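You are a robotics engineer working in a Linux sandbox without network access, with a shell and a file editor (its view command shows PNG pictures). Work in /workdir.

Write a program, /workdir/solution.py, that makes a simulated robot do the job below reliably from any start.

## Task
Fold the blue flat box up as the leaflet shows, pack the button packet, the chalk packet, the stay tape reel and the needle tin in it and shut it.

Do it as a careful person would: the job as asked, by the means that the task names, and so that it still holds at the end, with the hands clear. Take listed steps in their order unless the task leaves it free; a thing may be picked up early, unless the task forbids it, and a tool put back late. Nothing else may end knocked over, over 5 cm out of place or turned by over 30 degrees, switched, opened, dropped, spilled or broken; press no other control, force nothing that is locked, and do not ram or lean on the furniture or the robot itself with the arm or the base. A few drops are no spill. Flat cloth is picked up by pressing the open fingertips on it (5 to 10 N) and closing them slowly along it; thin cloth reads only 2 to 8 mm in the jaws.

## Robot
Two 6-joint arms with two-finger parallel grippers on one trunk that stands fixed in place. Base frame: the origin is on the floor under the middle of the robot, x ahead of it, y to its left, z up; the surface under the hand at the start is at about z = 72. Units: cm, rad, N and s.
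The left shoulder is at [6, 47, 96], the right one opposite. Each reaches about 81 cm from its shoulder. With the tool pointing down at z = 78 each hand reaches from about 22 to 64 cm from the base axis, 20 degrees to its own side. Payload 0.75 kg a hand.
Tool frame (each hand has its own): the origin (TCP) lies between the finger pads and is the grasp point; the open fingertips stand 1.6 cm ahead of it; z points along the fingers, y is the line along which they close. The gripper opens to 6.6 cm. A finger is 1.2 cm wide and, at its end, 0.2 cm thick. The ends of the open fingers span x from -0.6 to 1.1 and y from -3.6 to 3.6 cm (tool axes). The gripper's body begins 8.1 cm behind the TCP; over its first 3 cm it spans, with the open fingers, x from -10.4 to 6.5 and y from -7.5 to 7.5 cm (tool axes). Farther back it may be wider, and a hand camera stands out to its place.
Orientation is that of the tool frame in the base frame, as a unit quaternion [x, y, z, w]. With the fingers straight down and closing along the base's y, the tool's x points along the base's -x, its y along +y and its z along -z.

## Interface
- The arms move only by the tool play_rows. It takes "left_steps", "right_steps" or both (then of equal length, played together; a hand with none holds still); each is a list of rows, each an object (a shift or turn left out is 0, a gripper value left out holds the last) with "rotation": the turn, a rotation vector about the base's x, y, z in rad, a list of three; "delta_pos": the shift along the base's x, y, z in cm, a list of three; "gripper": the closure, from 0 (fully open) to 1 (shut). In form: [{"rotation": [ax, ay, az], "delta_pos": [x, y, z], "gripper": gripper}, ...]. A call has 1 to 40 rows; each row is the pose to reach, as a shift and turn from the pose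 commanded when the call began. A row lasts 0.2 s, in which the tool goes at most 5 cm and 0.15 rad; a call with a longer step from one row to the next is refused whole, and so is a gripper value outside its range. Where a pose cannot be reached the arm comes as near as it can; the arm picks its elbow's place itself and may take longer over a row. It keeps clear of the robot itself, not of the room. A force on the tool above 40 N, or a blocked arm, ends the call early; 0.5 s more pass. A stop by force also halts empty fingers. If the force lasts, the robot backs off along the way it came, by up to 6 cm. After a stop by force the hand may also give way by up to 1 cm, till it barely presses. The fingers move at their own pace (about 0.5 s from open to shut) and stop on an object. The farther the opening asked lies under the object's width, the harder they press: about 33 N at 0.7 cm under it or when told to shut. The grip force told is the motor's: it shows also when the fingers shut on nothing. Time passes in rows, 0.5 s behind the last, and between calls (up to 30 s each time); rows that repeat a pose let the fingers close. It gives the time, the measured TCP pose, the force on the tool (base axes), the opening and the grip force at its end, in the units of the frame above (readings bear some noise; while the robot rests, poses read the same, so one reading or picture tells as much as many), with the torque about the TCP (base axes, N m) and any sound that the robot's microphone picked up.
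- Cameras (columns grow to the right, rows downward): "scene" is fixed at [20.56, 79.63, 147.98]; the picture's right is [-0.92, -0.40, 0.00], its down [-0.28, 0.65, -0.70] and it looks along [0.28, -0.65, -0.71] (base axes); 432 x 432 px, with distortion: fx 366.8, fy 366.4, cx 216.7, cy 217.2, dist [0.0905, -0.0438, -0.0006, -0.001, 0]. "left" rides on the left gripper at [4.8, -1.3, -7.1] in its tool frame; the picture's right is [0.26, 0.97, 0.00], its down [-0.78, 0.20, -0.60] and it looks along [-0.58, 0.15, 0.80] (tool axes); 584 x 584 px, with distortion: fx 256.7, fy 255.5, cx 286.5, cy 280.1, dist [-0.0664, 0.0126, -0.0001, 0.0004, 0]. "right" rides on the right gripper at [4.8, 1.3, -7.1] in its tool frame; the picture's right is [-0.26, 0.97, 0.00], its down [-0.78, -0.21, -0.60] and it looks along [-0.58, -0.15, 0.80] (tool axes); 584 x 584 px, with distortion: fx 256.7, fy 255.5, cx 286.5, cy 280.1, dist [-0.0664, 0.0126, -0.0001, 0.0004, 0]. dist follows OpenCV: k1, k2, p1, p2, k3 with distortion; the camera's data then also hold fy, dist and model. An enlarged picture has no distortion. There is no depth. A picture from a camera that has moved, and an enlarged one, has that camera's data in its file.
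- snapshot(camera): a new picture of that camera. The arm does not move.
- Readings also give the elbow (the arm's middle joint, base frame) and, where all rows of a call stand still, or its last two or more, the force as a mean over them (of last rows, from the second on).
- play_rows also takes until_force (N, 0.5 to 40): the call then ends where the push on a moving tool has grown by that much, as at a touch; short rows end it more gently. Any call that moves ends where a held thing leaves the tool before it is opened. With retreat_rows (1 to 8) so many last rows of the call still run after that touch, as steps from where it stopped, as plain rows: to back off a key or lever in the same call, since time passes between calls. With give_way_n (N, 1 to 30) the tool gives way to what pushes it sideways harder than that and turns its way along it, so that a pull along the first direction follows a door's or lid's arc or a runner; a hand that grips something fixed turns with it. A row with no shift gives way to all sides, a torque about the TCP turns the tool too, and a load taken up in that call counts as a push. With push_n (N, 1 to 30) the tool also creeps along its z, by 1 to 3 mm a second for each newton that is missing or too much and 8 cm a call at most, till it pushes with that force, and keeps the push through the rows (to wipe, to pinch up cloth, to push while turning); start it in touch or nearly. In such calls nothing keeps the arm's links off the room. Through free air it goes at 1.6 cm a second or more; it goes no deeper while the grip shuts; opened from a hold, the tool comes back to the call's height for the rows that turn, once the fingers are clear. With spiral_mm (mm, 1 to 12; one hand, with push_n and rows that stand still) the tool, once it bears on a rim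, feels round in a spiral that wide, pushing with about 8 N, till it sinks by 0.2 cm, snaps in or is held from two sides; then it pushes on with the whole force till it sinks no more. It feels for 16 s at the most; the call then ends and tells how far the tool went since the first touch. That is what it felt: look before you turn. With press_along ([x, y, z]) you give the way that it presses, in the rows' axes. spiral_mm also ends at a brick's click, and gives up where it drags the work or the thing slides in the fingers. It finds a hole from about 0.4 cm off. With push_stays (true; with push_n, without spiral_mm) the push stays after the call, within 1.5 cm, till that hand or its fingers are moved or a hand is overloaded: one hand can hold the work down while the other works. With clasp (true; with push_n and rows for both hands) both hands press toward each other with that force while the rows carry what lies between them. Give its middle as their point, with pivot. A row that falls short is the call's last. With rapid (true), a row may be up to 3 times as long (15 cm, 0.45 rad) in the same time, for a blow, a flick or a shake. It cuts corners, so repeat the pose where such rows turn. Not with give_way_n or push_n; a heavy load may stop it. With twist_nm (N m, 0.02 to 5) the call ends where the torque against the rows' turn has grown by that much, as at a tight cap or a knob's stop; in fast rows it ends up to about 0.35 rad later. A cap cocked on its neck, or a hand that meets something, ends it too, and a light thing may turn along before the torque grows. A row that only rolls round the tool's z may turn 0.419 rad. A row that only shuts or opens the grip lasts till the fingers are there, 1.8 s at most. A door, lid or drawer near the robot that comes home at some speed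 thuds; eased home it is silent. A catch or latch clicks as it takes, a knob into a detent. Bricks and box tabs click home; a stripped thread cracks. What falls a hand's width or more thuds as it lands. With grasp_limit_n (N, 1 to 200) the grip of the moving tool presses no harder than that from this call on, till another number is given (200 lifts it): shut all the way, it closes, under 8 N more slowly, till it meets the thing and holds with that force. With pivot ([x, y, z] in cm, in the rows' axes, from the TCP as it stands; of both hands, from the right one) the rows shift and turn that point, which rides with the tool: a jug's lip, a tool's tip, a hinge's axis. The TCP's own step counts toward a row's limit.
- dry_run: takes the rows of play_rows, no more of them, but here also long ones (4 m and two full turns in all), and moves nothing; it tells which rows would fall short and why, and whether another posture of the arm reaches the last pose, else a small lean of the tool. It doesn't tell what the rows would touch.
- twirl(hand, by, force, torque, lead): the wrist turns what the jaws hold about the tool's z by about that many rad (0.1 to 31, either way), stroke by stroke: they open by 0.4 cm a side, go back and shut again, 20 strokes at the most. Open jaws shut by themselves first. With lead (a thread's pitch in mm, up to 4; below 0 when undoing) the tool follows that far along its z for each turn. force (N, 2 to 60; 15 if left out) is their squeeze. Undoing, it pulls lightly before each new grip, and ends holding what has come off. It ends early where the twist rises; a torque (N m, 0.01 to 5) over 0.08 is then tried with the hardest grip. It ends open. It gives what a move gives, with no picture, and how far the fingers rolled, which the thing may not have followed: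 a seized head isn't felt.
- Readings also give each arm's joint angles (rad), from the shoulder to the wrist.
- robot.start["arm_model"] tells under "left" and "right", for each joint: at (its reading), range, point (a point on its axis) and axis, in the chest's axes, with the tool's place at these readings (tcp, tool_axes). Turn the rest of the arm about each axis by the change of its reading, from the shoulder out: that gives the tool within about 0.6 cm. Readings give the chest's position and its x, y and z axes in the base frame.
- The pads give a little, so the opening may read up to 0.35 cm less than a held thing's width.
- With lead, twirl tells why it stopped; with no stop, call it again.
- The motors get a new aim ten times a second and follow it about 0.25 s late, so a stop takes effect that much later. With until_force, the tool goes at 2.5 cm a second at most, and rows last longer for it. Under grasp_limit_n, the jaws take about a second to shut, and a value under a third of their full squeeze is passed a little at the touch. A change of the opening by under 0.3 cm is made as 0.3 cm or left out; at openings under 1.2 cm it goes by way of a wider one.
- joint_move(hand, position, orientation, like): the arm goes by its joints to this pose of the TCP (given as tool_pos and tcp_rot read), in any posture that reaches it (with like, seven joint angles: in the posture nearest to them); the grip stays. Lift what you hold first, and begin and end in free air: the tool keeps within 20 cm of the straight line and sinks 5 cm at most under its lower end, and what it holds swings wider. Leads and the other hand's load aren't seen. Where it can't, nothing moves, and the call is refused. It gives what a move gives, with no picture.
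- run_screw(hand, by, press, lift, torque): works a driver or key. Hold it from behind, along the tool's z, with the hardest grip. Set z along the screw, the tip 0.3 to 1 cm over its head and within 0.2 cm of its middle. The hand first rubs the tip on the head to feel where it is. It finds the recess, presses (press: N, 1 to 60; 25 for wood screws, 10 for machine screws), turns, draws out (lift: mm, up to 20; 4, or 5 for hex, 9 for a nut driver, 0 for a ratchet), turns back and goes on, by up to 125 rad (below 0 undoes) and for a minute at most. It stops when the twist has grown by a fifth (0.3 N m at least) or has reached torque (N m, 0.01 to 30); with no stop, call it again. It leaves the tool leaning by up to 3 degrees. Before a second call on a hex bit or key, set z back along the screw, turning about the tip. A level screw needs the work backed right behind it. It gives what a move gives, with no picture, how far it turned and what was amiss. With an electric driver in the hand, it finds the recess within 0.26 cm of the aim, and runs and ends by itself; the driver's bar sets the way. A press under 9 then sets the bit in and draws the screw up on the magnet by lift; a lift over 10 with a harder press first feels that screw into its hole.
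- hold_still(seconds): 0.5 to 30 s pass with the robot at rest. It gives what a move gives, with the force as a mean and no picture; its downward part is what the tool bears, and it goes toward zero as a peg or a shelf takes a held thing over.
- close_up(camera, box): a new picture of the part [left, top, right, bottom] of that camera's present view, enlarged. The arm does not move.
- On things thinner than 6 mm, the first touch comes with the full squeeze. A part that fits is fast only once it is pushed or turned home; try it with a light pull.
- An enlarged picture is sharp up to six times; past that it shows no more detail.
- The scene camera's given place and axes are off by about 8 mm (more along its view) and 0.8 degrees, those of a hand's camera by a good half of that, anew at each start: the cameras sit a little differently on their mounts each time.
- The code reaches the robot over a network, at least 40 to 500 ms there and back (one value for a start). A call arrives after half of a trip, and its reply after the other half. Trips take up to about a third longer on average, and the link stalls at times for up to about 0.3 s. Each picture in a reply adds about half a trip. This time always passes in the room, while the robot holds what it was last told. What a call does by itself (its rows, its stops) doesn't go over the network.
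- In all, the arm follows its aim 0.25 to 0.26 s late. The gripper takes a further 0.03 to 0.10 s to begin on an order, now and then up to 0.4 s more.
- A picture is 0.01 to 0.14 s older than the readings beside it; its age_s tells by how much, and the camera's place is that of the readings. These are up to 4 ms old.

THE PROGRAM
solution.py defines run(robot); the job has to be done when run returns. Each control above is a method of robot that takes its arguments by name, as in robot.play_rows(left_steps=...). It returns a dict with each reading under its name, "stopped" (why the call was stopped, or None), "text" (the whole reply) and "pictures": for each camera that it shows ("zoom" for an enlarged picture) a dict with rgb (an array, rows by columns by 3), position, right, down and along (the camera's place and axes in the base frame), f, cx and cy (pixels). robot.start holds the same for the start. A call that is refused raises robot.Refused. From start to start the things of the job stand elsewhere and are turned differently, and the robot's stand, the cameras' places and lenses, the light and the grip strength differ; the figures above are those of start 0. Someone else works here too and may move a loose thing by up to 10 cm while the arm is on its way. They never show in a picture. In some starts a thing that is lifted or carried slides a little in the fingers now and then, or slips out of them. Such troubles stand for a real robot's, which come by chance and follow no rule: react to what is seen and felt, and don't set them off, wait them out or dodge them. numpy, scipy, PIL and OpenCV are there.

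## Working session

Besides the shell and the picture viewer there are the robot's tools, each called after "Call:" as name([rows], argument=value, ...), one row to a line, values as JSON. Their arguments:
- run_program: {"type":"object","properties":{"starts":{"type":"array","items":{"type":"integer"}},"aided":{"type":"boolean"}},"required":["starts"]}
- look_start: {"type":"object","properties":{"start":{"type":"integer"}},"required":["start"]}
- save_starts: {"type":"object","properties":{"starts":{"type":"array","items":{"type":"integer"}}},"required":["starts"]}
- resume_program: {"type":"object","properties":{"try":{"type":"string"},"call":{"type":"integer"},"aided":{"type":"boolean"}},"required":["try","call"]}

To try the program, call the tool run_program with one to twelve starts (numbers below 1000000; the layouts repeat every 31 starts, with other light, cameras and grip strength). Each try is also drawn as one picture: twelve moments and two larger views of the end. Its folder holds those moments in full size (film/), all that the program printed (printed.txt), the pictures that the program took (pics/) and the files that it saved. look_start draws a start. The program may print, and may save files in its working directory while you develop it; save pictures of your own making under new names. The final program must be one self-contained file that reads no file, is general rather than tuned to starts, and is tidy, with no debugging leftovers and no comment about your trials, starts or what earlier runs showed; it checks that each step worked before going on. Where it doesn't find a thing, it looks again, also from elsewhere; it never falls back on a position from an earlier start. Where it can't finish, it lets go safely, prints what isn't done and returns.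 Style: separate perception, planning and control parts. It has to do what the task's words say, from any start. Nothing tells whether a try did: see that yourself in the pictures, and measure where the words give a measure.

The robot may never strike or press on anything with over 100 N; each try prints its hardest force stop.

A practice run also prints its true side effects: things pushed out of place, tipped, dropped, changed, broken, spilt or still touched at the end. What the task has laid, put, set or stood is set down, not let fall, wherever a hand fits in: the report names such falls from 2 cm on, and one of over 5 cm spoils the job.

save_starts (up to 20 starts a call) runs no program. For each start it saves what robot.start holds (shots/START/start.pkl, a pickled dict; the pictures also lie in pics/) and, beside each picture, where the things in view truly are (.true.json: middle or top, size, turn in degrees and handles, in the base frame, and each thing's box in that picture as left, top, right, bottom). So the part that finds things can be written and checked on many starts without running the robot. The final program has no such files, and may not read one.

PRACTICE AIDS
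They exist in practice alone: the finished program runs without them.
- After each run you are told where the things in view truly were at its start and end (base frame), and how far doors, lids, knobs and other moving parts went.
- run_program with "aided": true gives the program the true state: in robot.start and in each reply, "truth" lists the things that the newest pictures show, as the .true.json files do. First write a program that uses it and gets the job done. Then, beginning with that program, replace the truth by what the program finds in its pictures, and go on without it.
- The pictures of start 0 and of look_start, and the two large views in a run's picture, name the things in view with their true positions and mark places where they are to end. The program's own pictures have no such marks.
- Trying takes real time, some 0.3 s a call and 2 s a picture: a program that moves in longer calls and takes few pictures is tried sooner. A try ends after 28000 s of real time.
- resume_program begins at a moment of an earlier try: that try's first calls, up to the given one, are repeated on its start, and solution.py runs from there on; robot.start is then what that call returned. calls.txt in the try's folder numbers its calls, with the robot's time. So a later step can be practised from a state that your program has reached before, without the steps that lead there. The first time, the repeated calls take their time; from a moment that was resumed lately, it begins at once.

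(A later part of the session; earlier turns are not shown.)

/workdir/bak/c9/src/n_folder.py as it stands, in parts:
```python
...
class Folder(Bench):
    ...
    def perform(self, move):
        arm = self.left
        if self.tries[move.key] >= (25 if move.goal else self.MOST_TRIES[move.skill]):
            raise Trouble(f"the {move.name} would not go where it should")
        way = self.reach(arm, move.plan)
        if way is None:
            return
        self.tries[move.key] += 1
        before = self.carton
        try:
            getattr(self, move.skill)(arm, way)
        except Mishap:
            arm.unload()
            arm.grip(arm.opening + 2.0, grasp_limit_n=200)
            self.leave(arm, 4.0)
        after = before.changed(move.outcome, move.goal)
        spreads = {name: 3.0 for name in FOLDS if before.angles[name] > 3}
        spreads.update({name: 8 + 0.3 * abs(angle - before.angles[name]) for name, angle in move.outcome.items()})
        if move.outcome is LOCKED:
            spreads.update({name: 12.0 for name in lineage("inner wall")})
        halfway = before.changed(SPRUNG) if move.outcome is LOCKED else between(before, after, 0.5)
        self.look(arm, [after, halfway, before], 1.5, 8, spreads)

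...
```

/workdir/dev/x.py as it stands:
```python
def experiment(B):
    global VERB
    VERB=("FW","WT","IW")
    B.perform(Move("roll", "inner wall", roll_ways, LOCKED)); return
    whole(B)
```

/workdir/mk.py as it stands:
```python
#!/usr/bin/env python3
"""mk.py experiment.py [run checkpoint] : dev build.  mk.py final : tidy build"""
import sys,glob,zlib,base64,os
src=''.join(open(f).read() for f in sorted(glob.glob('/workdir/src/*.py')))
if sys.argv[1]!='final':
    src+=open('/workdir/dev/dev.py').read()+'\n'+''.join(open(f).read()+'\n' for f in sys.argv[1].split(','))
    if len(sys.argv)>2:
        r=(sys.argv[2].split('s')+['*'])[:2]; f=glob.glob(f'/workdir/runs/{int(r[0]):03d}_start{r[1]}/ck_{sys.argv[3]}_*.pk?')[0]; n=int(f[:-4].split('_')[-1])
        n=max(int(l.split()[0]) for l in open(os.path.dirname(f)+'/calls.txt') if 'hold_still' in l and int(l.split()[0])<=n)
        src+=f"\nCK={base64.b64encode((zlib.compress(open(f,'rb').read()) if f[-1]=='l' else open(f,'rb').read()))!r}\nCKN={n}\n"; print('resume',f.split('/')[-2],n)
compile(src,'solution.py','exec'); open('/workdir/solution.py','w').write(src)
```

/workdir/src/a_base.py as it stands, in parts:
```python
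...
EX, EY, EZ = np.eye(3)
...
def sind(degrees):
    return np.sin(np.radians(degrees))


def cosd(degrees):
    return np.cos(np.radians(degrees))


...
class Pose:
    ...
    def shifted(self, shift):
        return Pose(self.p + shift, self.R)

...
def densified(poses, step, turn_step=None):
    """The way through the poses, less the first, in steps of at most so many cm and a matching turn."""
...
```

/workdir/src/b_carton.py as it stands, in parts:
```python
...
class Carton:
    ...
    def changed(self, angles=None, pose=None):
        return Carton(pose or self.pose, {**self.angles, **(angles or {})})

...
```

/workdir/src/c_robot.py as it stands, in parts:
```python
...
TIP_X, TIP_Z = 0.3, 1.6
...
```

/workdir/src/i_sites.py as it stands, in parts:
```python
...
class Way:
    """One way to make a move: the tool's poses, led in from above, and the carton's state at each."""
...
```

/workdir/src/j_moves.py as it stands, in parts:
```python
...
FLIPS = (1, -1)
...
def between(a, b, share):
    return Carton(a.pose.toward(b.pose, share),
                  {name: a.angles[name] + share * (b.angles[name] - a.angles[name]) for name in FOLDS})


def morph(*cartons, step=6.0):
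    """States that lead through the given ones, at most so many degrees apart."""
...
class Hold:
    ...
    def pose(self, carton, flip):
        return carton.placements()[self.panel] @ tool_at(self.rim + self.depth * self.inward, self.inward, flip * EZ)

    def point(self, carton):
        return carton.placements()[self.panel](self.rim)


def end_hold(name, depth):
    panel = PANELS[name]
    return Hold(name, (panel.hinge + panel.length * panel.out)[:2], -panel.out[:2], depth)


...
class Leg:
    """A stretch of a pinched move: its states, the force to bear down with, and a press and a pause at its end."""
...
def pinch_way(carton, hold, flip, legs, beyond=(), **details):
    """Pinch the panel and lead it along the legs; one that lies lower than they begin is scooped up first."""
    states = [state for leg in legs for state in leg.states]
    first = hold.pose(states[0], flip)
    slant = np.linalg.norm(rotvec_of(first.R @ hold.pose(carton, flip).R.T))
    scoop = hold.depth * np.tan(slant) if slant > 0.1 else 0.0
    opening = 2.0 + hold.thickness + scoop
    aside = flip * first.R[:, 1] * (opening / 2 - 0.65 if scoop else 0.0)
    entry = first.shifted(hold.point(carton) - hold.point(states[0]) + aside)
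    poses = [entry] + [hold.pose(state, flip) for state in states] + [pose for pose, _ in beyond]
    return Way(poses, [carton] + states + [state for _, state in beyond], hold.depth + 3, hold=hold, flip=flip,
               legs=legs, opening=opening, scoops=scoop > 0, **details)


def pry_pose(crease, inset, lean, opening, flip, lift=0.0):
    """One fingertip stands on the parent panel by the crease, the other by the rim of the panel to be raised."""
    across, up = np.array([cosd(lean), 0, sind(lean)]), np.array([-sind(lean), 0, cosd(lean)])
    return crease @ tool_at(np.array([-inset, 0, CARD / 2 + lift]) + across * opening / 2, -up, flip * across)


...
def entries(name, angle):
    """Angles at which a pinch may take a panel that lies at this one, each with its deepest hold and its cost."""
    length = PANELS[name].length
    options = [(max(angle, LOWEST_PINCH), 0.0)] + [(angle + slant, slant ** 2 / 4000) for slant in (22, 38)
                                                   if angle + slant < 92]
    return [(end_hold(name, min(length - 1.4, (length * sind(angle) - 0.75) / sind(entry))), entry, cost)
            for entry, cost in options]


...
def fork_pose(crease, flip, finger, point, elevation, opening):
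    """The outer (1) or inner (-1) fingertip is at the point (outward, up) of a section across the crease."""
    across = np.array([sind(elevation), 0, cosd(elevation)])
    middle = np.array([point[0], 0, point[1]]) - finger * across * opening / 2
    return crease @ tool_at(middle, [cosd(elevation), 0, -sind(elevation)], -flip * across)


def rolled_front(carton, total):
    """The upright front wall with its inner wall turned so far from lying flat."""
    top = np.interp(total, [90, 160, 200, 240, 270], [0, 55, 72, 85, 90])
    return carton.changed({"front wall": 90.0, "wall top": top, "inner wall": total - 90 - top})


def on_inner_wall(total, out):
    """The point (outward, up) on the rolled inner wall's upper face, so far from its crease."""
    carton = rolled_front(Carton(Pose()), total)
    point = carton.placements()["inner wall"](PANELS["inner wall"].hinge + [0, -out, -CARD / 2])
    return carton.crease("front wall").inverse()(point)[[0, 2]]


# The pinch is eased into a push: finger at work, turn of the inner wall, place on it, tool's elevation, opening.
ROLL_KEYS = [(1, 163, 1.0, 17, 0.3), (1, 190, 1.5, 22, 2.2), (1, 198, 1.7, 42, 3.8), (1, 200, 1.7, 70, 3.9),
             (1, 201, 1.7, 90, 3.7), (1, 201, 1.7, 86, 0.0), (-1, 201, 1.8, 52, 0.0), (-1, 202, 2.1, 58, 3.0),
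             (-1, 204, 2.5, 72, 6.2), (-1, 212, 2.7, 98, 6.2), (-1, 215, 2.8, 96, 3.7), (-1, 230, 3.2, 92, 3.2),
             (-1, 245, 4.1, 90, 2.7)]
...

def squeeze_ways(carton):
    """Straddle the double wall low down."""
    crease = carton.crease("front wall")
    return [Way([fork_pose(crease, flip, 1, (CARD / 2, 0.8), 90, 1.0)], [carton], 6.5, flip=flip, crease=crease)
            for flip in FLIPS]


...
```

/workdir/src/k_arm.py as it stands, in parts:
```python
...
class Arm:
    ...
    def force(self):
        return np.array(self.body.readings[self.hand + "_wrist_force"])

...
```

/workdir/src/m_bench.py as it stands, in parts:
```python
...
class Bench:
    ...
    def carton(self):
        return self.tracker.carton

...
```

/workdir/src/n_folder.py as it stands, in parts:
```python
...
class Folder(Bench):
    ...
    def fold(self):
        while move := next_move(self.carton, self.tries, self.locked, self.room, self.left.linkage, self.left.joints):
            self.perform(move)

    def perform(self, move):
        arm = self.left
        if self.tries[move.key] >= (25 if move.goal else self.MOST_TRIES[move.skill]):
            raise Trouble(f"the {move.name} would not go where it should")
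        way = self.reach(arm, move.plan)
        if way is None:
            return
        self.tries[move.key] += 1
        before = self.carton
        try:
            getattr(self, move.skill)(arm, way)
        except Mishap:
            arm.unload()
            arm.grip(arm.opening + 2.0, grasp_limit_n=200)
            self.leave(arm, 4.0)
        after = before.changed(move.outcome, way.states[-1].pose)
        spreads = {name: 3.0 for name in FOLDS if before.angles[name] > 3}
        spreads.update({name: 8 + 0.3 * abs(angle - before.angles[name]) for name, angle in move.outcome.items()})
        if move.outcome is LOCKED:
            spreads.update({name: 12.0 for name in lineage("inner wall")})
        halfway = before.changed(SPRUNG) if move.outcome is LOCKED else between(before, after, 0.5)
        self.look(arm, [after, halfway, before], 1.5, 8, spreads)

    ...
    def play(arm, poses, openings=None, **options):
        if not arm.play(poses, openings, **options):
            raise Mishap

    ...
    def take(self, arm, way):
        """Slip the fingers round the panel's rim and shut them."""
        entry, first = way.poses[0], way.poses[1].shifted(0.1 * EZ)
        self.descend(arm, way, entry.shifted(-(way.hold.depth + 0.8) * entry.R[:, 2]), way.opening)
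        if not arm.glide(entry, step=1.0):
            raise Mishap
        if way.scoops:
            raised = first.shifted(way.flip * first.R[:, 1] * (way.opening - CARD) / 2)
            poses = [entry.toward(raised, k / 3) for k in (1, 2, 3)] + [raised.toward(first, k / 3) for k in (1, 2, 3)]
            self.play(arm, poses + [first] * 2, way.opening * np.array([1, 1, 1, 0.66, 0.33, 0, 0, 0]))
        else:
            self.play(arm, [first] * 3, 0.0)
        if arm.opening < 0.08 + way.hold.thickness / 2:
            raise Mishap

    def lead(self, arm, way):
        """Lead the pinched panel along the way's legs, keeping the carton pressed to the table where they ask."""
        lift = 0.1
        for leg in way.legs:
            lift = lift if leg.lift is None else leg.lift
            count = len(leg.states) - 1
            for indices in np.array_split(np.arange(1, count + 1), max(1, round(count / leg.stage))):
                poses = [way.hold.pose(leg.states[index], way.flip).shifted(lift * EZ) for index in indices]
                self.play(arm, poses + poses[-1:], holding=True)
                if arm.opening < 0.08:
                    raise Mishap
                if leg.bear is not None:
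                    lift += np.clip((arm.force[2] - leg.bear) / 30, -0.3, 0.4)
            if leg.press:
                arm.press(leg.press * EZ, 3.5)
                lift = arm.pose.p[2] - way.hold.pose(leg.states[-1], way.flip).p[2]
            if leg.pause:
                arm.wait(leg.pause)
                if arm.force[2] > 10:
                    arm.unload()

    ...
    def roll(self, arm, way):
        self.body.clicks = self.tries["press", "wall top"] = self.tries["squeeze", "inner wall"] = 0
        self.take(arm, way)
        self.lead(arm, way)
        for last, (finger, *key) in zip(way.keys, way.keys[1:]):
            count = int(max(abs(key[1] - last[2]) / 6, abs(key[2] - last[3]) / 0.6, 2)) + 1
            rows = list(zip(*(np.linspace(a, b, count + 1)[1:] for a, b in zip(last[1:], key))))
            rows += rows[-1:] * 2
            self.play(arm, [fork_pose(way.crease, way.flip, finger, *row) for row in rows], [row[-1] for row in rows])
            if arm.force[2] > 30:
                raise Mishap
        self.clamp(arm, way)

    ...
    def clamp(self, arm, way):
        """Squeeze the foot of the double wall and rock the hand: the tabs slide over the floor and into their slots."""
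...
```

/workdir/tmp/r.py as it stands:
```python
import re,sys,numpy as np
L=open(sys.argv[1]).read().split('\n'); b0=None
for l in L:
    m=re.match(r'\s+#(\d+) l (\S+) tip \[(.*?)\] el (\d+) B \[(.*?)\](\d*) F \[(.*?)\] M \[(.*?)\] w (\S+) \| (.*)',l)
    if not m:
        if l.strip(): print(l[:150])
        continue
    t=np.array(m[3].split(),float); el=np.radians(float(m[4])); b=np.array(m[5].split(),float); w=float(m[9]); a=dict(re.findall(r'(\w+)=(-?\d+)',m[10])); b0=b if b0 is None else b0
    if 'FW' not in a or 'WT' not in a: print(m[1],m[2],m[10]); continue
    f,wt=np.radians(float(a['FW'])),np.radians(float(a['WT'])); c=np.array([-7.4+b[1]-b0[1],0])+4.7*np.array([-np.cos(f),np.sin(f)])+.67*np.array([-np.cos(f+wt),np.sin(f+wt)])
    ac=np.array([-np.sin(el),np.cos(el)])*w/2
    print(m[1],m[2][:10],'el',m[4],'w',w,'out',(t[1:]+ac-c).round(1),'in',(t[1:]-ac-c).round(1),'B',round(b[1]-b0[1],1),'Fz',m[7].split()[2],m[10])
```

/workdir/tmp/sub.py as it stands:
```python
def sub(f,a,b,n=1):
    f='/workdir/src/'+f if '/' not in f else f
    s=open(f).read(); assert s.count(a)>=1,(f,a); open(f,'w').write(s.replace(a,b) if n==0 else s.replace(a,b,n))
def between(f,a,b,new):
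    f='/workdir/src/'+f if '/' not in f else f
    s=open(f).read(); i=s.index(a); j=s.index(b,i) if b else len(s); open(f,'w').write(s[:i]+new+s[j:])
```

```bash
cd /workdir && python3 - <<'E'
exec(open('tmp/sub.py').read())
between('src/j_moves.py','ROLL_KEYS = ','def squeeze_ways','''ROLL_KEYS = [(1, 163, 2.55, 17, 0.3), (1, 179, 2.5, 22, 1.6), (1, 184, 2.4, 45, 2.7), (1, 187, 2.4, 70, 3.0),
             (1, 191, 2.4, 94, 3.0), (1, 191, 2.4, 88, 0.0), (-1, 191, 2.5, 62, 0.0), (-1, 192, 2.6, 64, 2.8),
             (-1, 195, 2.8, 74, 6.2), (-1, 203, 3.0, 92, 6.2), (-1, 216, 3.1, 96, 5.2), (-1, 232, 3.5, 92, 3.6),
             (-1, 245, 4.2, 90, 2.7)]


def roll_ways(carton):
    """Pinch the inner wall, lead it over the ears, then push it down with one finger while the other backs the wall."""
    crease, over = carton.crease("front wall"), rolled_front(carton, ROLL_KEYS[0][1])
    legs = [Leg(morph(carton, over), lift=0.0, stage=5, press=11)]
    ways = []
    for flip in FLIPS:
        keys = [(finger, on_inner_wall(total, out), elevation, opening)
                for finger, total, out, elevation, opening in ROLL_KEYS]
        beyond = [(fork_pose(crease, flip, *key), rolled_front(carton, row[1])) for key, row in zip(keys, ROLL_KEYS)]
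        ways.append(pinch_way(carton, end_hold("inner wall", 1.9), flip, legs, beyond, keys=keys, crease=crease))
    return ways


''')
between('src/n_folder.py','        for last, (finger, *key) in zip(way.keys','        self.clamp(arm, way)','''        lift = 0.0
        for last, (finger, *key) in zip(way.keys, way.keys[1:]):
            count = int(max(abs(key[1] - last[2]) / 6, abs(key[2] - last[3]) / 0.4, 2)) + 1
            rows = list(zip(*(np.linspace(a, b, count + 1)[1:] for a, b in zip(last[1:], key))))
            rows += rows[-1:] * 2
            poses = [fork_pose(way.crease, way.flip, finger, *row).shifted(lift * EZ) for row in rows]
            self.play(arm, poses, [row[-1] for row in rows])
            lift = np.clip(lift + (arm.force[2] - 14) / 40, -0.25, 0.5) if key[1] > 60 and key[2] < 6 and key[0][1]>4 else 0.0
''')
sub('src/n_folder.py','''                lift = arm.pose.p[2] - way.hold.pose(leg.states[-1], way.flip).p[2]
''','')
sub('src/n_folder.py','before.changed(move.outcome, way.states[-1].pose)','before.changed(move.outcome, move.goal)')
E
./mk.py dev/pk.py,dev/x.py 70s67 m18
```

```text
resume 070_start67 405
```

Call:
resume_program(try="070_start67", call=405, aided=true)

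```text
start 67: the program ran to its end; ended at 885 s after 35 calls; force stops 0; side effects: none; picture: runs/077_start67/film.png
truly, at the start (base frame, cm): blue flat box middle [42.1, 18.7, 72.1], turned -25.0 degrees; button packet middle [38.5, -17.8, 73.6], turned -119.0 degrees; blue flat box inside top [42.2, 18.8, 72.3], turned -25.0 degrees; chalk packet middle [41.8, -29.6, 73.6], turned -119.0 degrees; stay tape reel middle [34.3, -25.3, 73.6], turned -119.0 degrees; needle tin middle [46.0, -22.1, 73.6], turned -119.0 degrees; blue flat box wall top middle [36.9, 7.3, 72.1], turned to -0.0 degrees (shut 90.0, open 0.0); blue flat box inner wall middle [35.8, 4.9, 72.1], turned to 0.0 degrees (shut 90.0, open 0.0); blue flat box front wall middle [38.1, 9.8, 72.1], turned to -0.0 degrees (shut 90.0, open 0.0); blue flat box left front ear middle [27.5, 14.4, 72.1], turned to -0.0 degrees (shut 90.0, open 0.0); blue flat box right front ear middle [48.4, 4.8, 72.1], turned to -0.0 degrees (shut 90.0, open 0.0); blue flat box left side middle [31.6, 23.5, 72.1], turned to 0.0 degrees (shut 90.0, open 0.0); blue flat box right side middle [52.6, 13.9, 72.1], turned to 0.0 degrees (shut 90.0, open 0.0); trimmings board middle [40.1, -23.7, 72.4], turned -119.0 degrees; blue flat box back wall middle [46.2, 27.6, 72.1], turned to -0.0 degrees (shut 90.0, open 0.0); blue flat box left back ear middle [35.7, 32.3, 72.1], turned to 0.0 degrees (shut 90.0, open 0.0)
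truly, at the end (base frame, cm): blue flat box middle [39.7, 37.8, 72.1], turned 6.0 degrees; button packet middle [38.5, -17.8, 73.6], turned -119.0 degrees; blue flat box inside top [39.7, 38.0, 72.3], turned 6.0 degrees; chalk packet middle [41.8, -29.6, 73.6], turned -119.0 degrees; stay tape reel middle [34.3, -25.3, 73.6], turned -119.0 degrees; needle tin middle [46.0, -22.1, 73.6], turned -119.0 degrees; blue flat box right side middle [48.9, 38.8, 74.5], turned to 88.8 degrees (shut 90.0, open 0.0); blue flat box wall top middle [40.5, 30.8, 76.9], turned to 80.5 degrees (shut 90.0, open 0.0); blue flat box right back ear middle [45.5, 45.7, 74.5], turned to 86.9 degrees (shut 90.0, open 0.0); blue flat box right front ear middle [46.7, 31.5, 74.6], turned to 89.6 degrees (shut 90.0, open 0.0); blue flat box inner wall middle [40.5, 31.1, 74.7], turned to 98.5 degrees (shut 90.0, open 0.0); blue flat box front wall middle [40.5, 30.4, 74.5], turned to 89.5 degrees (shut 90.0, open 0.0); blue flat box back wall middle [38.7, 47.5, 72.1], turned to 0.0 degrees (shut 90.0, open 0.0); blue flat box left back ear middle [32.4, 44.4, 74.5], turned to 84.9 degrees (shut 90.0, open 0.0); blue flat box left front ear middle [34.3, 30.1, 74.6], turned to 89.6 degrees (shut 90.0, open 0.0); blue flat box left side middle [30.6, 36.8, 74.5], turned to 88.8 degrees (shut 90.0, open 0.0)
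truly, parts that move: blue flat box wall top turns from 90 (shut) to 0 (open) degrees: -0 at the start, -0 to 96.9 on the way, 80.5 at the end; blue flat box inner wall turns from 90 (shut) to 0 (open) degrees: 0 at the start, 0 to 104.4 on the way, 98.5 at the end; blue flat box front wall turns from 90 (shut) to 0 (open) degrees: -0 at the start, -0 to 90.5 on the way, 89.5 at the end; blue flat box left front ear turns from 90 (shut) to 0 (open) degrees: -0 at the start, -0 to 92.8 on the way, 89.6 at the end; blue flat box right front ear turns from 90 (shut) to 0 (open) degrees: -0 at the start, -0 to 97.4 on the way, 89.6 at the end; blue flat box left side turns from 90 (shut) to 0 (open) degrees: 0 at the start, 0 to 90.5 on the way, 88.8 at the end; blue flat box right side turns from 90 (shut) to 0 (open) degrees: 0 at the start, 0 to 90.6 on the way, 88.8 at the end; blue flat box back wall turns from 90 (shut) to 0 (open) degrees: -0 at the start, -1.1 to 1 on the way, 0 at the end
```

```bash
cd /workdir && python3 tmp/r.py $(ls -d runs/* | tail -1)/log.txt | tail -26
```

```text
414 play/lead el 17 w 0.18 out [2.4 1.1] in [2.5 0.9] B 0.9 Fz 3. FW=77 WT=80 IW=5
415 press/lead el 17 w 0.18 out [2.5 1. ] in [2.5 0.8] B 0.9 Fz 4. FW=77 WT=80 IW=6
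416 press/lead el 16 w 0.18 out [2.5 0.9] in [2.5 0.7] B 0.9 Fz 8. FW=76 WT=82 IW=6
417 press/lead el 17 w 0.18 out [2.5 0.9] in [2.6 0.7] B 0.9 Fz 11. FW=76 WT=83 IW=6
418 play/roll el 22 w 1.77 out [2.6 0.2] in [ 3.3 -1.4] B 1.0 Fz 6. FW=75 WT=96 IW=8
419 play/roll el 45 w 2.81 out [2.7 0.3] in [ 4.7 -1.7] B 1.0 Fz 6. FW=74 WT=96 IW=9
420 play/roll el 70 w 2.94 out [2.6 0.2] in [ 5.4 -0.8] B 1.0 Fz 8. FW=74 WT=95 IW=10
421 play/roll el 86 w 2.89 out [2.6 0.4] in [5.5 0.2] B 1.0 Fz 14. FW=75 WT=95 IW=12
422 play/roll el 89 w 0.0 out [2.6 0.1] in [2.6 0.1] B 1.5 Fz 22. FW=75 WT=93 IW=14
423 play/roll el 61 w 0.0 out [2.5 0.1] in [2.5 0.1] B 1.2 Fz 18. FW=75 WT=89 IW=21
424 play/roll el 63 w 2.73 out [0.1 1.2] in [ 2.5 -0. ] B 1.4 Fz 18. FW=76 WT=85 IW=27
425 play/roll el 74 w 6.19 out [-3.4  1.5] in [ 2.5 -0.2] B 1.5 Fz 16. FW=77 WT=83 IW=31
426 play/roll el 87 w 6.24 out [-3.8 -1.7] in [ 2.4 -2. ] B 0.8 Fz 4. FW=86 WT=82 IW=54
427 play/roll el 84 w 5.17 out [-2.4 -1.9] in [ 2.7 -2.4] B 0.4 Fz 4. FW=86 WT=84 IW=49
428 play/roll el 88 w 3.61 out [-0.7 -2.6] in [ 2.9 -2.7] B -1.0 Fz 3. FW=87 WT=88 IW=50
429 play/roll el 89 w 2.7 out [-0.8 -3.3] in [ 1.9 -3.3] B -0.1 Fz 6. FW=89 WT=97 IW=57
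430 play/clamp el 90 w 1.87 out [-0.7 -3.5] in [ 1.2 -3.5] B 0.1 Fz 14. FW=89 WT=85 IW=80
431 play/clamp el 81 w 1.17 out [-0.6 -3.6] in [ 0.5 -3.8] B 0.1 Fz 14. FW=89 WT=70 IW=104
   ! 432 play_rows  ['heard: click, click']
432 play/clamp el 86 w 0.86 out [-0.8 -3.7] in [ 0.1 -3.8] B -0.0 Fz 18. FW=90 WT=80 IW=101
433 play/clamp el 82 w 0.96 out [-0.9 -3.8] in [ 0.1 -3.9] B -0.0 Fz 14. FW=90 WT=80 IW=100
434 clamp/roll el 87 w 2.86 out [-1.3 -3.9] in [ 1.5 -4.1] B 0.2 Fz -3. FW=90 WT=80 IW=98
435 glide/leav el 87 w 2.86 out [-1.4  1.4] in [1.5 1.3] B 0.2 Fz -3. FW=90 WT=80 IW=98
436 glide/leav el 87 w 6.6 out [-2.9  7.4] in [3.7 7.1] B 0.2 Fz -3. FW=90 WT=80 IW=98
m18 #406 roll IW e(0, 0.9) v2:0.85 (39.4,37.5,6)[0.3,0.3,0] FW90 WT90/80 IW90/98 LS90 LFE90 LBE88/85 RS90 RFE90 RBE88
end #35 clock 884.8 real 72
```

```bash
cd /workdir && python3 - <<'E'
exec(open('tmp/sub.py').read())
sub('src/j_moves.py','''(-1, 203, 3.0, 92, 6.2), (-1, 216, 3.1, 96, 5.2), (-1, 232, 3.5, 92, 3.6),
             (-1, 245, 4.2, 90, 2.7)]''','''(-1, 203, 3.0, 92, 6.2), (-1, 216, 3.0, 96, 4.8), (-1, 231, 3.3, 92, 3.3),
             (-1, 245, 4.15, 90, 2.7)]''')
between('src/j_moves.py','    first = hold.pose(states[0], flip)\n','\n\ndef pry_pose','''    first, lying = (hold.pose(state, flip) for state in (states[0], carton))
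    tip, across = np.array([TIP_X, 0, TIP_Z]), first.R[:, 1]
    scoop = (hold.point(carton) - lying(tip)) @ across
    entry = first.shifted(lying(tip) - first(tip) + across * scoop / 2)
    poses = [entry] + [hold.pose(state, flip) for state in states] + [pose for pose, _ in beyond]
    return Way(poses, [carton] + states + [state for _, state in beyond], hold.depth + 3, hold=hold, flip=flip,
               legs=legs, opening=max(2.0, 1.6 + abs(scoop)) + hold.thickness, **details)
''')
sub('src/j_moves.py','''    return [(end_hold(name, min(length - 1.4, (length * sind(angle) - 0.75) / sind(entry))), entry, cost)
            for entry, cost in options]''','''    depths = [(length * sind(angle) - 0.75) / (sind(entry) * cosd(entry - angle)) for entry, _ in options]
    return [(end_hold(name, min(length - 1.4, depth)), *option) for depth, option in zip(depths, options)]''')
between('src/n_folder.py','        if way.scoops:','        if arm.opening < 0.08 + way','''        self.play(arm, [entry] * 2 + densified([entry, first], 0.6) + [first], 0.0)
''')
between('src/n_folder.py','        lift = 0.0\n        for last, (finger, *key)','        self.clamp(arm, way)','''        lift = 0.0
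        for last, (finger, *key) in zip(way.keys, way.keys[1:]):
            (_, height), elevation, opening = key
            count = int(max(abs(elevation - last[2]) / 6, abs(opening - last[3]) / 0.4, 2)) + 1
            rows = list(zip(*(np.linspace(a, b, count + 1)[1:] for a, b in zip(last[1:], key))))
            rows += rows[-1:] * 2
            poses = [fork_pose(way.crease, way.flip, finger, *row).shifted(lift * EZ) for row in rows]
            self.play(arm, poses, [row[-1] for row in rows])
            changing_fingers = height > 4 and elevation > 60 and opening < 4
            lift = np.clip(lift + (arm.force[2] - 14) / 40, -0.25, 0.5) if changing_fingers else 0.0
''')
E
sed -n '/^def densified/,/^def /p;/^def tool_at/,/^def /p' src/*.py | head -30; grep -n "m0[0-4] " runs/060_start33/log.txt runs/070_start67/log.txt | cut -c1-200
cat > dev/x.py <<'E'
def experiment(B):
    global VERB
    VERB=("LS","RS")
    STOP[0]=lambda B,m,n=B.count: B.count>n
    B.fold()
E
./mk.py dev/pk.py,dev/x.py 70s67 m02
```

```text
def densified(poses, step, turn_step=None):
    """The way through the poses, less the first, in steps of at most so many cm and a matching turn."""
    path = []
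    for a, b in zip(poses, poses[1:]):
        angle = np.linalg.norm(rotvec_of(a.R @ b.R.T))
        count = int(max(np.linalg.norm(b.p - a.p) / step, angle / (turn_step or min(0.12, 0.12 * step)))) + 1
        path += [a.toward(b, share) for share in np.arange(1, count + 1) / count]
    return path


# ---------------------------------------------------------------- the carton's design

TABLE_Z = 72.0
CARD = 0.3


class Panel:
    """One stiff piece of the blank, in the blank's flat coordinates (x across, y toward the lid)."""

    def __init__(self, parent, hinge, out, outline):
        self.parent = parent
        self.hinge = np.array([*hinge, 0.0])
        self.out = np.array([*out, 0.0])
        self.axis = np.cross(self.out, EZ)
        self.outline = anticlockwise(outline)
        self.length = float((self.outline @ self.out[:2]).max() - self.hinge @ self.out)


def mirrored(points, sign):
def tool_at(tip, z, y):
runs/060_start33/log.txt:2:m00 #21 pry LS e(1, 0.79) v2:0.98 (41.1,27.4,-20)[0.2,-0.5,0] LS17
runs/060_start33/log.txt:4:m01 #46 pry LS e(1, 0.77) v2:0.99 (41.0,27.4,-20)[0.2,-0.5,-1] LS38
runs/060_start33/log.txt:6:m02 #70 pinch LS e(4, 0.43) MISHAP:play/lead v2:0.86 (46.2,25.4,-18)[0.2,-0.6,-1] LS33
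runs/060_start33/log.txt:7:m03 #87 pry LS e(0, 0.35) v2:0.96 (47.3,24.8,-18)[0.2,-0.5,-0] LS46
runs/060_start33/log.txt:8:m04 #107 pinch >(39,37,-138) e(4, 0.57) v2:0.99 (36.5,36.4,-136)[0.2,-0.5,0] LS47
runs/070_start67/log.txt:3:m00 #21 pry LS e(1, 0.48) v2:0.97 (42.0,18.0,-24)[0.6,0.5,-0] LS16
runs/070_start67/log.txt:5:m01 #47 pry LS e(0, 0.41) v2:0.93 (42.3,18.1,-24)[0.6,0.4,1] LS35
runs/070_start67/log.txt:7:m02 #73 pinch >(42,38,-112) e(5, 0.76) MISHAP:play/lead v2:0.98 (44.1,17.3,-42)[0.5,0.3,1] LS32/27
runs/070_start67/log.txt:8:m03 #90 pry LS e(2, 0.56) v2:0.97 (45.0,16.4,-42)[0.6,0.4,1] LS34
runs/070_start67/log.txt:10:m04 #108 pinch >(42,38,-114) e(5, 0.99) MISHAP:play/lead v2:0.97 (40.6,33.4,-111)[0.4,0.4,0] LS31
resume 070_start67 73
```

Call:
resume_program(try="070_start67", call=73, aided=true)

```text
start 67: the program ran to its end; ended at 190 s after 17 calls; force stops 0; side effects: none; picture: runs/078_start67/film.png
truly, at the start (base frame, cm): blue flat box middle [42.1, 18.7, 72.1], turned -25.0 degrees; button packet middle [38.5, -17.8, 73.6], turned -119.0 degrees; blue flat box inside top [42.2, 18.8, 72.3], turned -25.0 degrees; chalk packet middle [41.8, -29.6, 73.6], turned -119.0 degrees; stay tape reel middle [34.3, -25.3, 73.6], turned -119.0 degrees; needle tin middle [46.0, -22.1, 73.6], turned -119.0 degrees; blue flat box wall top middle [36.9, 7.3, 72.1], turned to -0.0 degrees (shut 90.0, open 0.0); blue flat box inner wall middle [35.8, 4.9, 72.1], turned to 0.0 degrees (shut 90.0, open 0.0); blue flat box front wall middle [38.1, 9.8, 72.1], turned to -0.0 degrees (shut 90.0, open 0.0); blue flat box left front ear middle [27.5, 14.4, 72.1], turned to -0.0 degrees (shut 90.0, open 0.0); blue flat box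 right front ear middle [48.4, 4.8, 72.1], turned to -0.0 degrees (shut 90.0, open 0.0); blue flat box left side middle [31.6, 23.5, 72.1], turned to 0.0 degrees (shut 90.0, open 0.0); blue flat box right side middle [52.6, 13.9, 72.1], turned to 0.0 degrees (shut 90.0, open 0.0); trimmings board middle [40.1, -23.7, 72.4], turned -119.0 degrees; blue flat box back wall middle [46.2, 27.6, 72.1], turned to -0.0 degrees (shut 90.0, open 0.0); blue flat box left back ear middle [35.7, 32.3, 72.1], turned to 0.0 degrees (shut 90.0, open 0.0)
truly, at the end (base frame, cm): blue flat box middle [42.3, 37.1, 72.2], turned -110.0 degrees; button packet middle [38.5, -17.8, 73.6], turned -119.0 degrees; blue flat box inside top [42.5, 37.0, 72.3], turned -110.0 degrees; chalk packet middle [41.8, -29.6, 73.6], turned -119.0 degrees; stay tape reel middle [34.3, -25.3, 73.6], turned -119.0 degrees; needle tin middle [46.0, -22.1, 73.6], turned -119.0 degrees; blue flat box right side middle [38.4, 26.3, 72.2], turned to 0.0 degrees (shut 90.0, open 0.0); blue flat box right back ear middle [47.5, 23.0, 72.2], turned to 0.0 degrees (shut 90.0, open 0.0); blue flat box back wall middle [51.5, 33.7, 72.2], turned to -0.0 degrees (shut 90.0, open 0.0); blue flat box front wall middle [33.2, 40.5, 72.2], turned to 0.0 degrees (shut 90.0, open 0.0); blue flat box right front ear middle [29.0, 29.7, 72.2], turned to 0.0 degrees (shut 90.0, open 0.0); blue flat box left side middle [46.1, 47.4, 73.6], turned to 38.0 degrees (shut 90.0, open 0.0); blue flat box right lid wing middle [56.9, 20.6, 72.2], turned to 0.0 degrees (shut 90.0, open 0.0); blue flat box lid middle [60.2, 30.5, 72.2], turned to 0.0 degrees (shut 90.0, open 0.0); blue flat box left back ear middle [55.3, 44.1, 73.6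], turned to 0.0 degrees (shut 90.0, open 0.0); blue flat box wall top middle [30.6, 41.4, 72.2], turned to -0.0 degrees (shut 90.0, open 0.0)
truly, parts that move: blue flat box wall top turns from 90 (shut) to 0 (open) degrees: -0 at the start, -0 to -0 on the way, -0 at the end; blue flat box inner wall turns from 90 (shut) to 0 (open) degrees: 0 at the start, 0 to 0 on the way, 0 at the end; blue flat box front wall turns from 90 (shut) to 0 (open) degrees: -0 at the start, -0 to 0.1 on the way, 0 at the end; blue flat box left front ear turns from 90 (shut) to 0 (open) degrees: -0 at the start, -0 to -0 on the way, 0 at the end; blue flat box right front ear turns from 90 (shut) to 0 (open) degrees: -0 at the start, -0 to -0 on the way, 0 at the end; blue flat box left side turns from 90 (shut) to 0 (open) degrees: 0 at the start, 0 to 70.4 on the way, 38 at the end; blue flat box right side turns from 90 (shut) to 0 (open) degrees: 0 at the start, 0 to 0.1 on the way, 0 at the end; blue flat box back wall turns from 90 (shut) to 0 (open) degrees: -0 at the start, -0 to -0 on the way, -0 at the end
```

```bash
cd /workdir && cat $(ls -d runs/* | tail -1)/log.txt | cut -c1-150
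```

```text
  #77 l glide/desce tip [-12.94   0.13   4.49] el 72 B [0.36 0.61]0 F [-2.  1.  2.] M [0.  0.1 0. ] w 3.2 | LS=34 RS=0
  #78 l glide/settl tip [-12.62   0.03   4.19] el 72 B [0.36 0.61]0 F [-4.  1.  1.] M [-0. -0.  0.] w 3.2 | LS=34 RS=0
  #79 l glide/take tip [-11.68   0.03   0.99] el 73 B [0.36 0.61]0 F [-3.  1.  3.] M [ 0.1 -0.  -0. ] w 3.2 | LS=34 RS=0
  #80 l play/take tip [-9.46 -0.18  2.45] el 72 B [0.85 0.49]0 F [-6.  0.  8.] M [-0.2 -0.2 -0.1] w 0.18 | LS=70 RS=0
  #81 l play/lead tip [-9.47 -0.18  2.44] el 72 B [0.85 0.49]0 F [-2.  0. 10.] M [ 0.1 -0.2  0.1] w 0.18 | LS=70 RS=0
  #82 l play/lead tip [-8.13 26.64  2.24] el 72 B [-7.67 17.17]0 F [-4. -5. 15.] M [-0.4 -0.   0.3] w 0.21 | LS=68 RS=0
  #83 l play/lead tip [-8.12 27.16  2.24] el 72 B [-7.69 17.71]0 F [-3. -6. 12.] M [-0.6  0.2  0.1] w 0.23 | LS=67 RS=0
  #84 l pinch/perfo tip [-8.83 28.3   1.49] el 73 B [-7.75 17.35]0 F [-2. -1.  1.] M [-0.1  0.   0. ] w 2.24 | LS=38 RS=0
  #85 l glide/leave tip [-9.01 29.11  4.27] el 72 B [-7.75 17.35]0 F [ 0. -0. -3.] M [ 0.  -0.1 -0. ] w 2.24 | LS=38
  #86 l glide/leave tip [-8.74 29.67  8.51] el 73 B [-7.75 17.35]0 F [ 0.  0. -3.] M [-0.  -0.  -0.1] w 6.6 | LS=38
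m02 #74 pinch >(42,38,-112) e(5, 0.65) v2:0.98 (41.9,36.6,-111)[0.4,0.5,1] LS39
halt
end #17 clock 189.5 real 69
```

```bash
cd /workdir && grep -h " see \|^c[0-9]\|MOVED\|^t[0-9]" runs/070_start62/log.txt runs/069_start33/log.txt runs/068_start47/log.txt | cut -c1-190 | head -60; cat src/e_tracker.py | sed -n 1,137p
```

```text
t31 #729 button packet right lean 28 e0.56 to [3.9 3.6 0.2]
t32 #748 needle tin right lean 15 e0.64 to [-3.9  3.6  0.2]
t33 #768 stay tape reel right lean 15 e0.76 to [ 3.9 -2.2  0.1]
    e(3, 0.54) MOVED T(52.6,-17.6,73.6 y144 t0) (39.4,-3.1,-14)[-0.0,-0.1,0] FW90 WT90 IW90 BW39 FLAP63? LS90 LFE90 LBE91? LLW82? RS90 RFE90 RBE90 RLW86?
t34 #790 stay tape reel right lean 15 e0.62 to [ 3.9 -2.2  0.1]
t35 #811 chalk packet right lean 0 e0.66 to [-3.9 -2.2  0.1]
    e(3, 0.54) MOVED T(47.6,-24.7,73.6 y143 t0) (39.4,-3.1,-14)[0.0,-0.1,0] FW90 WT90 IW90 BW39 FLAP63? LS90 LFE90 LBE91? LLW82? RS90 RFE90 RBE90 RLW85?
t36 #834 chalk packet right lean 0 e0.66 to [-3.9 -2.2  0.2]
    e(3, 0.54) MOVED T(47.6,-24.8,73.6 y143 t0) (39.4,-3.1,-14)[-0.0,-0.1,0] FW90 WT90 IW90 BW39 FLAP62? LS90 LFE90 LBE91? LLW82? RS90 RFE90 RBE90 RLW85?
t37 #853 chalk packet right lean 0 e0.66 to [-3.9 -2.2  0.1]
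    e(3, 0.54) MOVED T(47.7,-25.0,73.6 y142 t0) (39.4,-3.1,-14)[-0.0,-0.1,0] FW90 WT90 IW90 BW39 FLAP62? LS90 LFE90 LBE91? LLW82? RS90 RFE90 RBE90 RLW85?
t38 #872 chalk packet right lean 0 e0.66 to [-3.9 -2.2  0.1]
    e(3, 0.54) MOVED T(47.5,-25.2,73.6 y141 t0) (39.4,-3.1,-14)[-0.0,-0.1,0] FW90 WT90 IW90 BW39 FLAP62? LS90 LFE90 LBE91? LLW82? RS90 RFE90 RBE90 RLW85?
t39 #893 chalk packet right lean 0 e0.66 to [-3.9 -2.2  0.2]
    e(3, 0.54) MOVED T(47.5,-25.3,73.6 y141 t0) (39.4,-3.1,-14)[-0.0,-0.1,0] FW90 WT90 IW90 BW39 FLAP62? LS90 LFE90 LBE91? LLW82? RS90 RFE90 RBE90 RLW85?
t40 #912 chalk packet right lean 0 e0.66 to [-3.9 -2.2  0.1]
    e(3, 0.54) MOVED T(47.8,-25.4,73.6 y140 t0) (39.4,-3.1,-14)[-0.0,-0.1,0] FW90 WT90 IW90 BW39 FLAP62? LS90 LFE90 LBE91? LLW82? RS90 RFE90 RBE91 RLW85?
t41 #933 chalk packet right lean 0 e0.66 to [-3.9 -2.2  0.2]
c42 #956 close
   #972 see ['125:0.90+0.92'] BW89 LID36 FLAP62 | BW=90 LID=35 FLAP=63 LLW=82 RLW=84
   #984 see ['177:0.73+0.42', '124:0.77+0.05'] BW96 LID81 FLAP68 | BW=64 LID=21 FLAP=64 LLW=82 RLW=84
c43 #998 close
   #1013 see ['132:0.91+0.92'] BW90 LID42 FLAP63 | BW=91 LID=41 FLAP=63 LLW=82 RLW=84
   #1025 see ['177:0.56+0.55', '124:0.65+0.12'] BW96 LID81 FLAP92 | BW=66 LID=24 FLAP=68 LLW=81 RLW=84
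c44 #1038 close
   #1054 see ['132:0.86+0.94'] BW90 LID41 FLAP69 | BW=91 LID=42 FLAP=68 LLW=81 RLW=84
   #1066 see ['177:0.51+0.49', '153:0.19+0.09'] BW100 LID76 FLAP93 | BW=64 LID=23 FLAP=71 LLW=81 RLW=84
c41 #927 close
   #941 see ['142:0.97+0.99'] BW91 LID50 FLAP63 | BW=90 LID=51 FLAP=64 LLW=87 RLW=86
   #954 see ['174:0.96+0.91', '160:0.74+0.54'] BW89 LID85 FLAP93 | BW=87 LID=87 FLAP=91 LLW=88 RLW=87


# ---------------------------------------------------------------- perception: calibration and tracking

BLOCK = {"left": slice(0, 12), "right": slice(12, 24), "scene": slice(24, 30)}
PLACE, ANGLES, UNKNOWNS = slice(30, 36), slice(36, 36 + len(FOLDS)), 36 + len(FOLDS)
HAND_SPREAD = [*np.radians([0.6, 0.6, 0.8, 2.0, 2.0, 3.0]), 0.45, 0.45, 0.45, *np.radians([0.4] * 3)]
SCENE_SPREAD = [1.0, 1.0, 1.0, *np.radians([0.8] * 3)]
SHAKE_SPREAD = np.array([0.05, 0.05, 0.05, *np.radians([0.1] * 3)])


class Tracker:
    """One joint estimate of the arms' joint offsets, the cameras' mounts and the carton's state."""

    def __init__(self, linkages, mounts):
        self.linkages, self.mounts = linkages, mounts
        self.errors = np.zeros(30)
        self.carton = Carton.on_table(0, 0, 0)
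        self.cov = np.diag(np.square([*HAND_SPREAD, *HAND_SPREAD, *SCENE_SPREAD, 3, 3, 0.1, 1e-3, 1e-3, 0.1,
                                      *[2e-3] * len(FOLDS)]))

    def adopt(self, other):
        self.errors, self.carton, self.cov = other.errors, other.carton, other.cov

    def offsets(self, hand):
        return self.errors[BLOCK[hand]][:6]

    def mount(self, hand):
        error = self.errors[BLOCK[hand]]
        return Pose(self.mounts[hand].p + error[6:9], turn(error[9:]) @ self.mounts[hand].R)

    def camera(self, picture):
        """Where the picture was really taken, and how that pose moves with the calibration."""
        error = self.errors[BLOCK[picture.camera]]
        if picture.camera == "scene":
            return Pose(picture.pose.p + error[:3], turn(error[3:]) @ picture.pose.R), np.eye(6)
        linkage = self.linkages[picture.camera]
        tool, points, axes = linkage.chain(picture.joints + error[:6])
        told = linkage.tool(picture.joints).inverse() @ picture.pose
        pose = tool @ Pose(told.p + error[6:9], turn(error[9:]) @ told.R)
        by_joints = np.vstack([np.cross(axes, pose.p - points).T, axes.T])
        return pose, np.hstack([by_joints, np.kron(np.eye(2), tool.R)])

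    def expecting(self, carton, shift, yaw, folds):
        """A copy that takes the carton to be like this, give or take cm, degrees and degrees for the named folds."""
        spread = np.zeros(UNKNOWNS)
        spread[PLACE] = shift, shift, 0, 0, 0, np.radians(yaw)
        spread[ANGLES] = np.radians([folds.get(name, 0.0) for name in FOLDS])
        other = copy.copy(self)
        other.carton, other.cov = carton, self.cov + np.diag(spread ** 2)
        if is_rolled(carton):
            fixed = [ANGLES.start + FOLDS.index(name) for name in LOCKED]
            other.carton = carton.changed(LOCKED)
            other.cov[fixed] = other.cov[:, fixed] = 0.0
            other.cov[fixed, fixed] = np.radians(0.3) ** 2
        return other

    def doubt(self, name):
        return np.degrees(np.sqrt(np.diag(self.cov)[ANGLES][FOLDS.index(name)]))

    def apply(self, errors, carton, change):
        self.errors = errors + change[:30]
        pose = Pose(carton.pose.p + change[PLACE][:3], turn(change[PLACE][3:]) @ carton.pose.R)
        angles = {name: carton.angles[name] + step for name, step in zip(FOLDS, np.degrees(change[ANGLES]))}
        self.carton = Carton(pose, angles)

    def edge_rows(self, picture, shake, reach):
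        """Linear equations from one picture: by the unknowns, by its own shake, and the misses."""
        camera, by_errors = self.camera(picture)
        camera = Pose(camera.p + shake[:3], turn(shake[3:]) @ camera.R)
        chosen, points, slopes, misses = edge_evidence(picture, camera, self.carton, reach)
        found = np.isfinite(misses)
        chosen, points, slopes, misses = chosen[found], points[found], slopes[found], misses[found]
        by_camera = -np.hstack([slopes, np.cross(points - camera.p, slopes)])
        rows = np.zeros((len(misses), UNKNOWNS))
        rows[:, BLOCK[picture.camera]] = by_camera @ by_errors
        rows[:, PLACE] = np.hstack([slopes, np.cross(points - self.carton.pose.p, slopes)])
        placed = self.carton.placements()
        hinges = np.array([placed[name](PANELS[name].hinge) for name in FOLDS])
        axes = np.array([placed[name].R @ PANELS[name].axis for name in FOLDS])
        swing = np.cross(axes, points[:, None] - hinges)
        rows[:, ANGLES] = np.einsum("nfi,ni->nf", swing, slopes) * RIM_MOVED_BY[chosen]
        return rows, by_camera, misses

    def fit(self, pictures, reaches, guess=None):
        """Correct everything by the carton's edges, seeking them within ever fewer pixels."""
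        errors, carton, prior = self.errors, self.carton, np.linalg.inv(self.cov)
        state = np.zeros(UNKNOWNS + 6 * len(pictures))
        if guess is not None:
            state[PLACE] = np.r_[guess.pose.p - carton.pose.p, rotvec_of(guess.pose.R @ carton.pose.R.T)]
            state[ANGLES] = np.radians([guess.angles[name] - carton.angles[name] for name in FOLDS])
        stiffness = np.diag(np.r_[np.zeros(UNKNOWNS), np.tile(SHAKE_SPREAD ** -2, len(pictures))])
        stiffness[:UNKNOWNS, :UNKNOWNS] = prior
        for reach in reaches:
            self.apply(errors, carton, state)
            blocks, misses = [], []
            for index, picture in enumerate(pictures):
                own = slice(UNKNOWNS + 6 * index, UNKNOWNS + 6 * index + 6)
                rows, by_camera, miss = self.edge_rows(picture, state[own], reach)
                blocks.append(np.pad(rows, ((0, 0), (0, 6 * len(pictures)))))
                blocks[-1][:, own] = by_camera
                misses.append(miss)
            rows, misses, step = np.vstack(blocks), np.concatenate(misses), np.zeros(len(state))
            for _ in range(4):
                weights = 1 / (1 + ((misses - rows @ step) / (0.3 * reach)) ** 2) / (1.0 + 0.4 * reach) ** 2
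                information = stiffness + rows.T @ (rows * weights[:, None])
                step = np.linalg.solve(information, rows.T @ (weights * misses) - stiffness @ state)
            state = state + step
        self.apply(errors, carton, state)
        self.cov = np.linalg.inv(information)[:UNKNOWNS, :UNKNOWNS]

    def fit_fingertips(self, hand, pictures):
        """Correct a hand camera's mount by where it shows the fingertips."""
        for point, pixel in find_fingertips(pictures, self.mount(hand)):
            mount = self.mount(hand)
            slopes = pictures[0].slopes(point[None], mount)[0]
            rows = np.zeros((2, UNKNOWNS))
            rows[:, BLOCK[hand]][:, 6:] = -np.hstack([slopes, np.cross(point - mount.p, slopes)])
            gain = self.cov @ rows.T @ np.linalg.inv(rows @ self.cov @ rows.T + 1.2 ** 2 * np.eye(2))
            self.apply(self.errors, self.carton, gain @ (pixel - pictures[0].project(point, mount)))
            self.cov = self.cov - gain @ rows @ self.cov

    def agreement(self, pictures, carton=None, fold=None, lenient=False):
        """How many rim points (of those that a fold moves) lie on an edge, and how many should show.

        A lenient count does not miss them where blue lies on blue or in deep shade.
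        """
        hits = total = 0
        for picture in pictures:
            camera = self.camera(picture)[0]
            chosen, points, _, misses = edge_evidence(picture, camera, carton or self.carton, 3)
            found = np.abs(misses) < 2.5
            counted = RIM_MOVED_BY[chosen, FOLDS.index(fold)] if fold else np.ones(len(chosen), bool)
            if lenient and len(chosen):
                counted &= found | (sample(picture.edgeless, picture.project(points, camera)[None])[0] < 0.5)
            hits, total = hits + (found & counted).sum(), total + counted.sum()
        return hits, total
```

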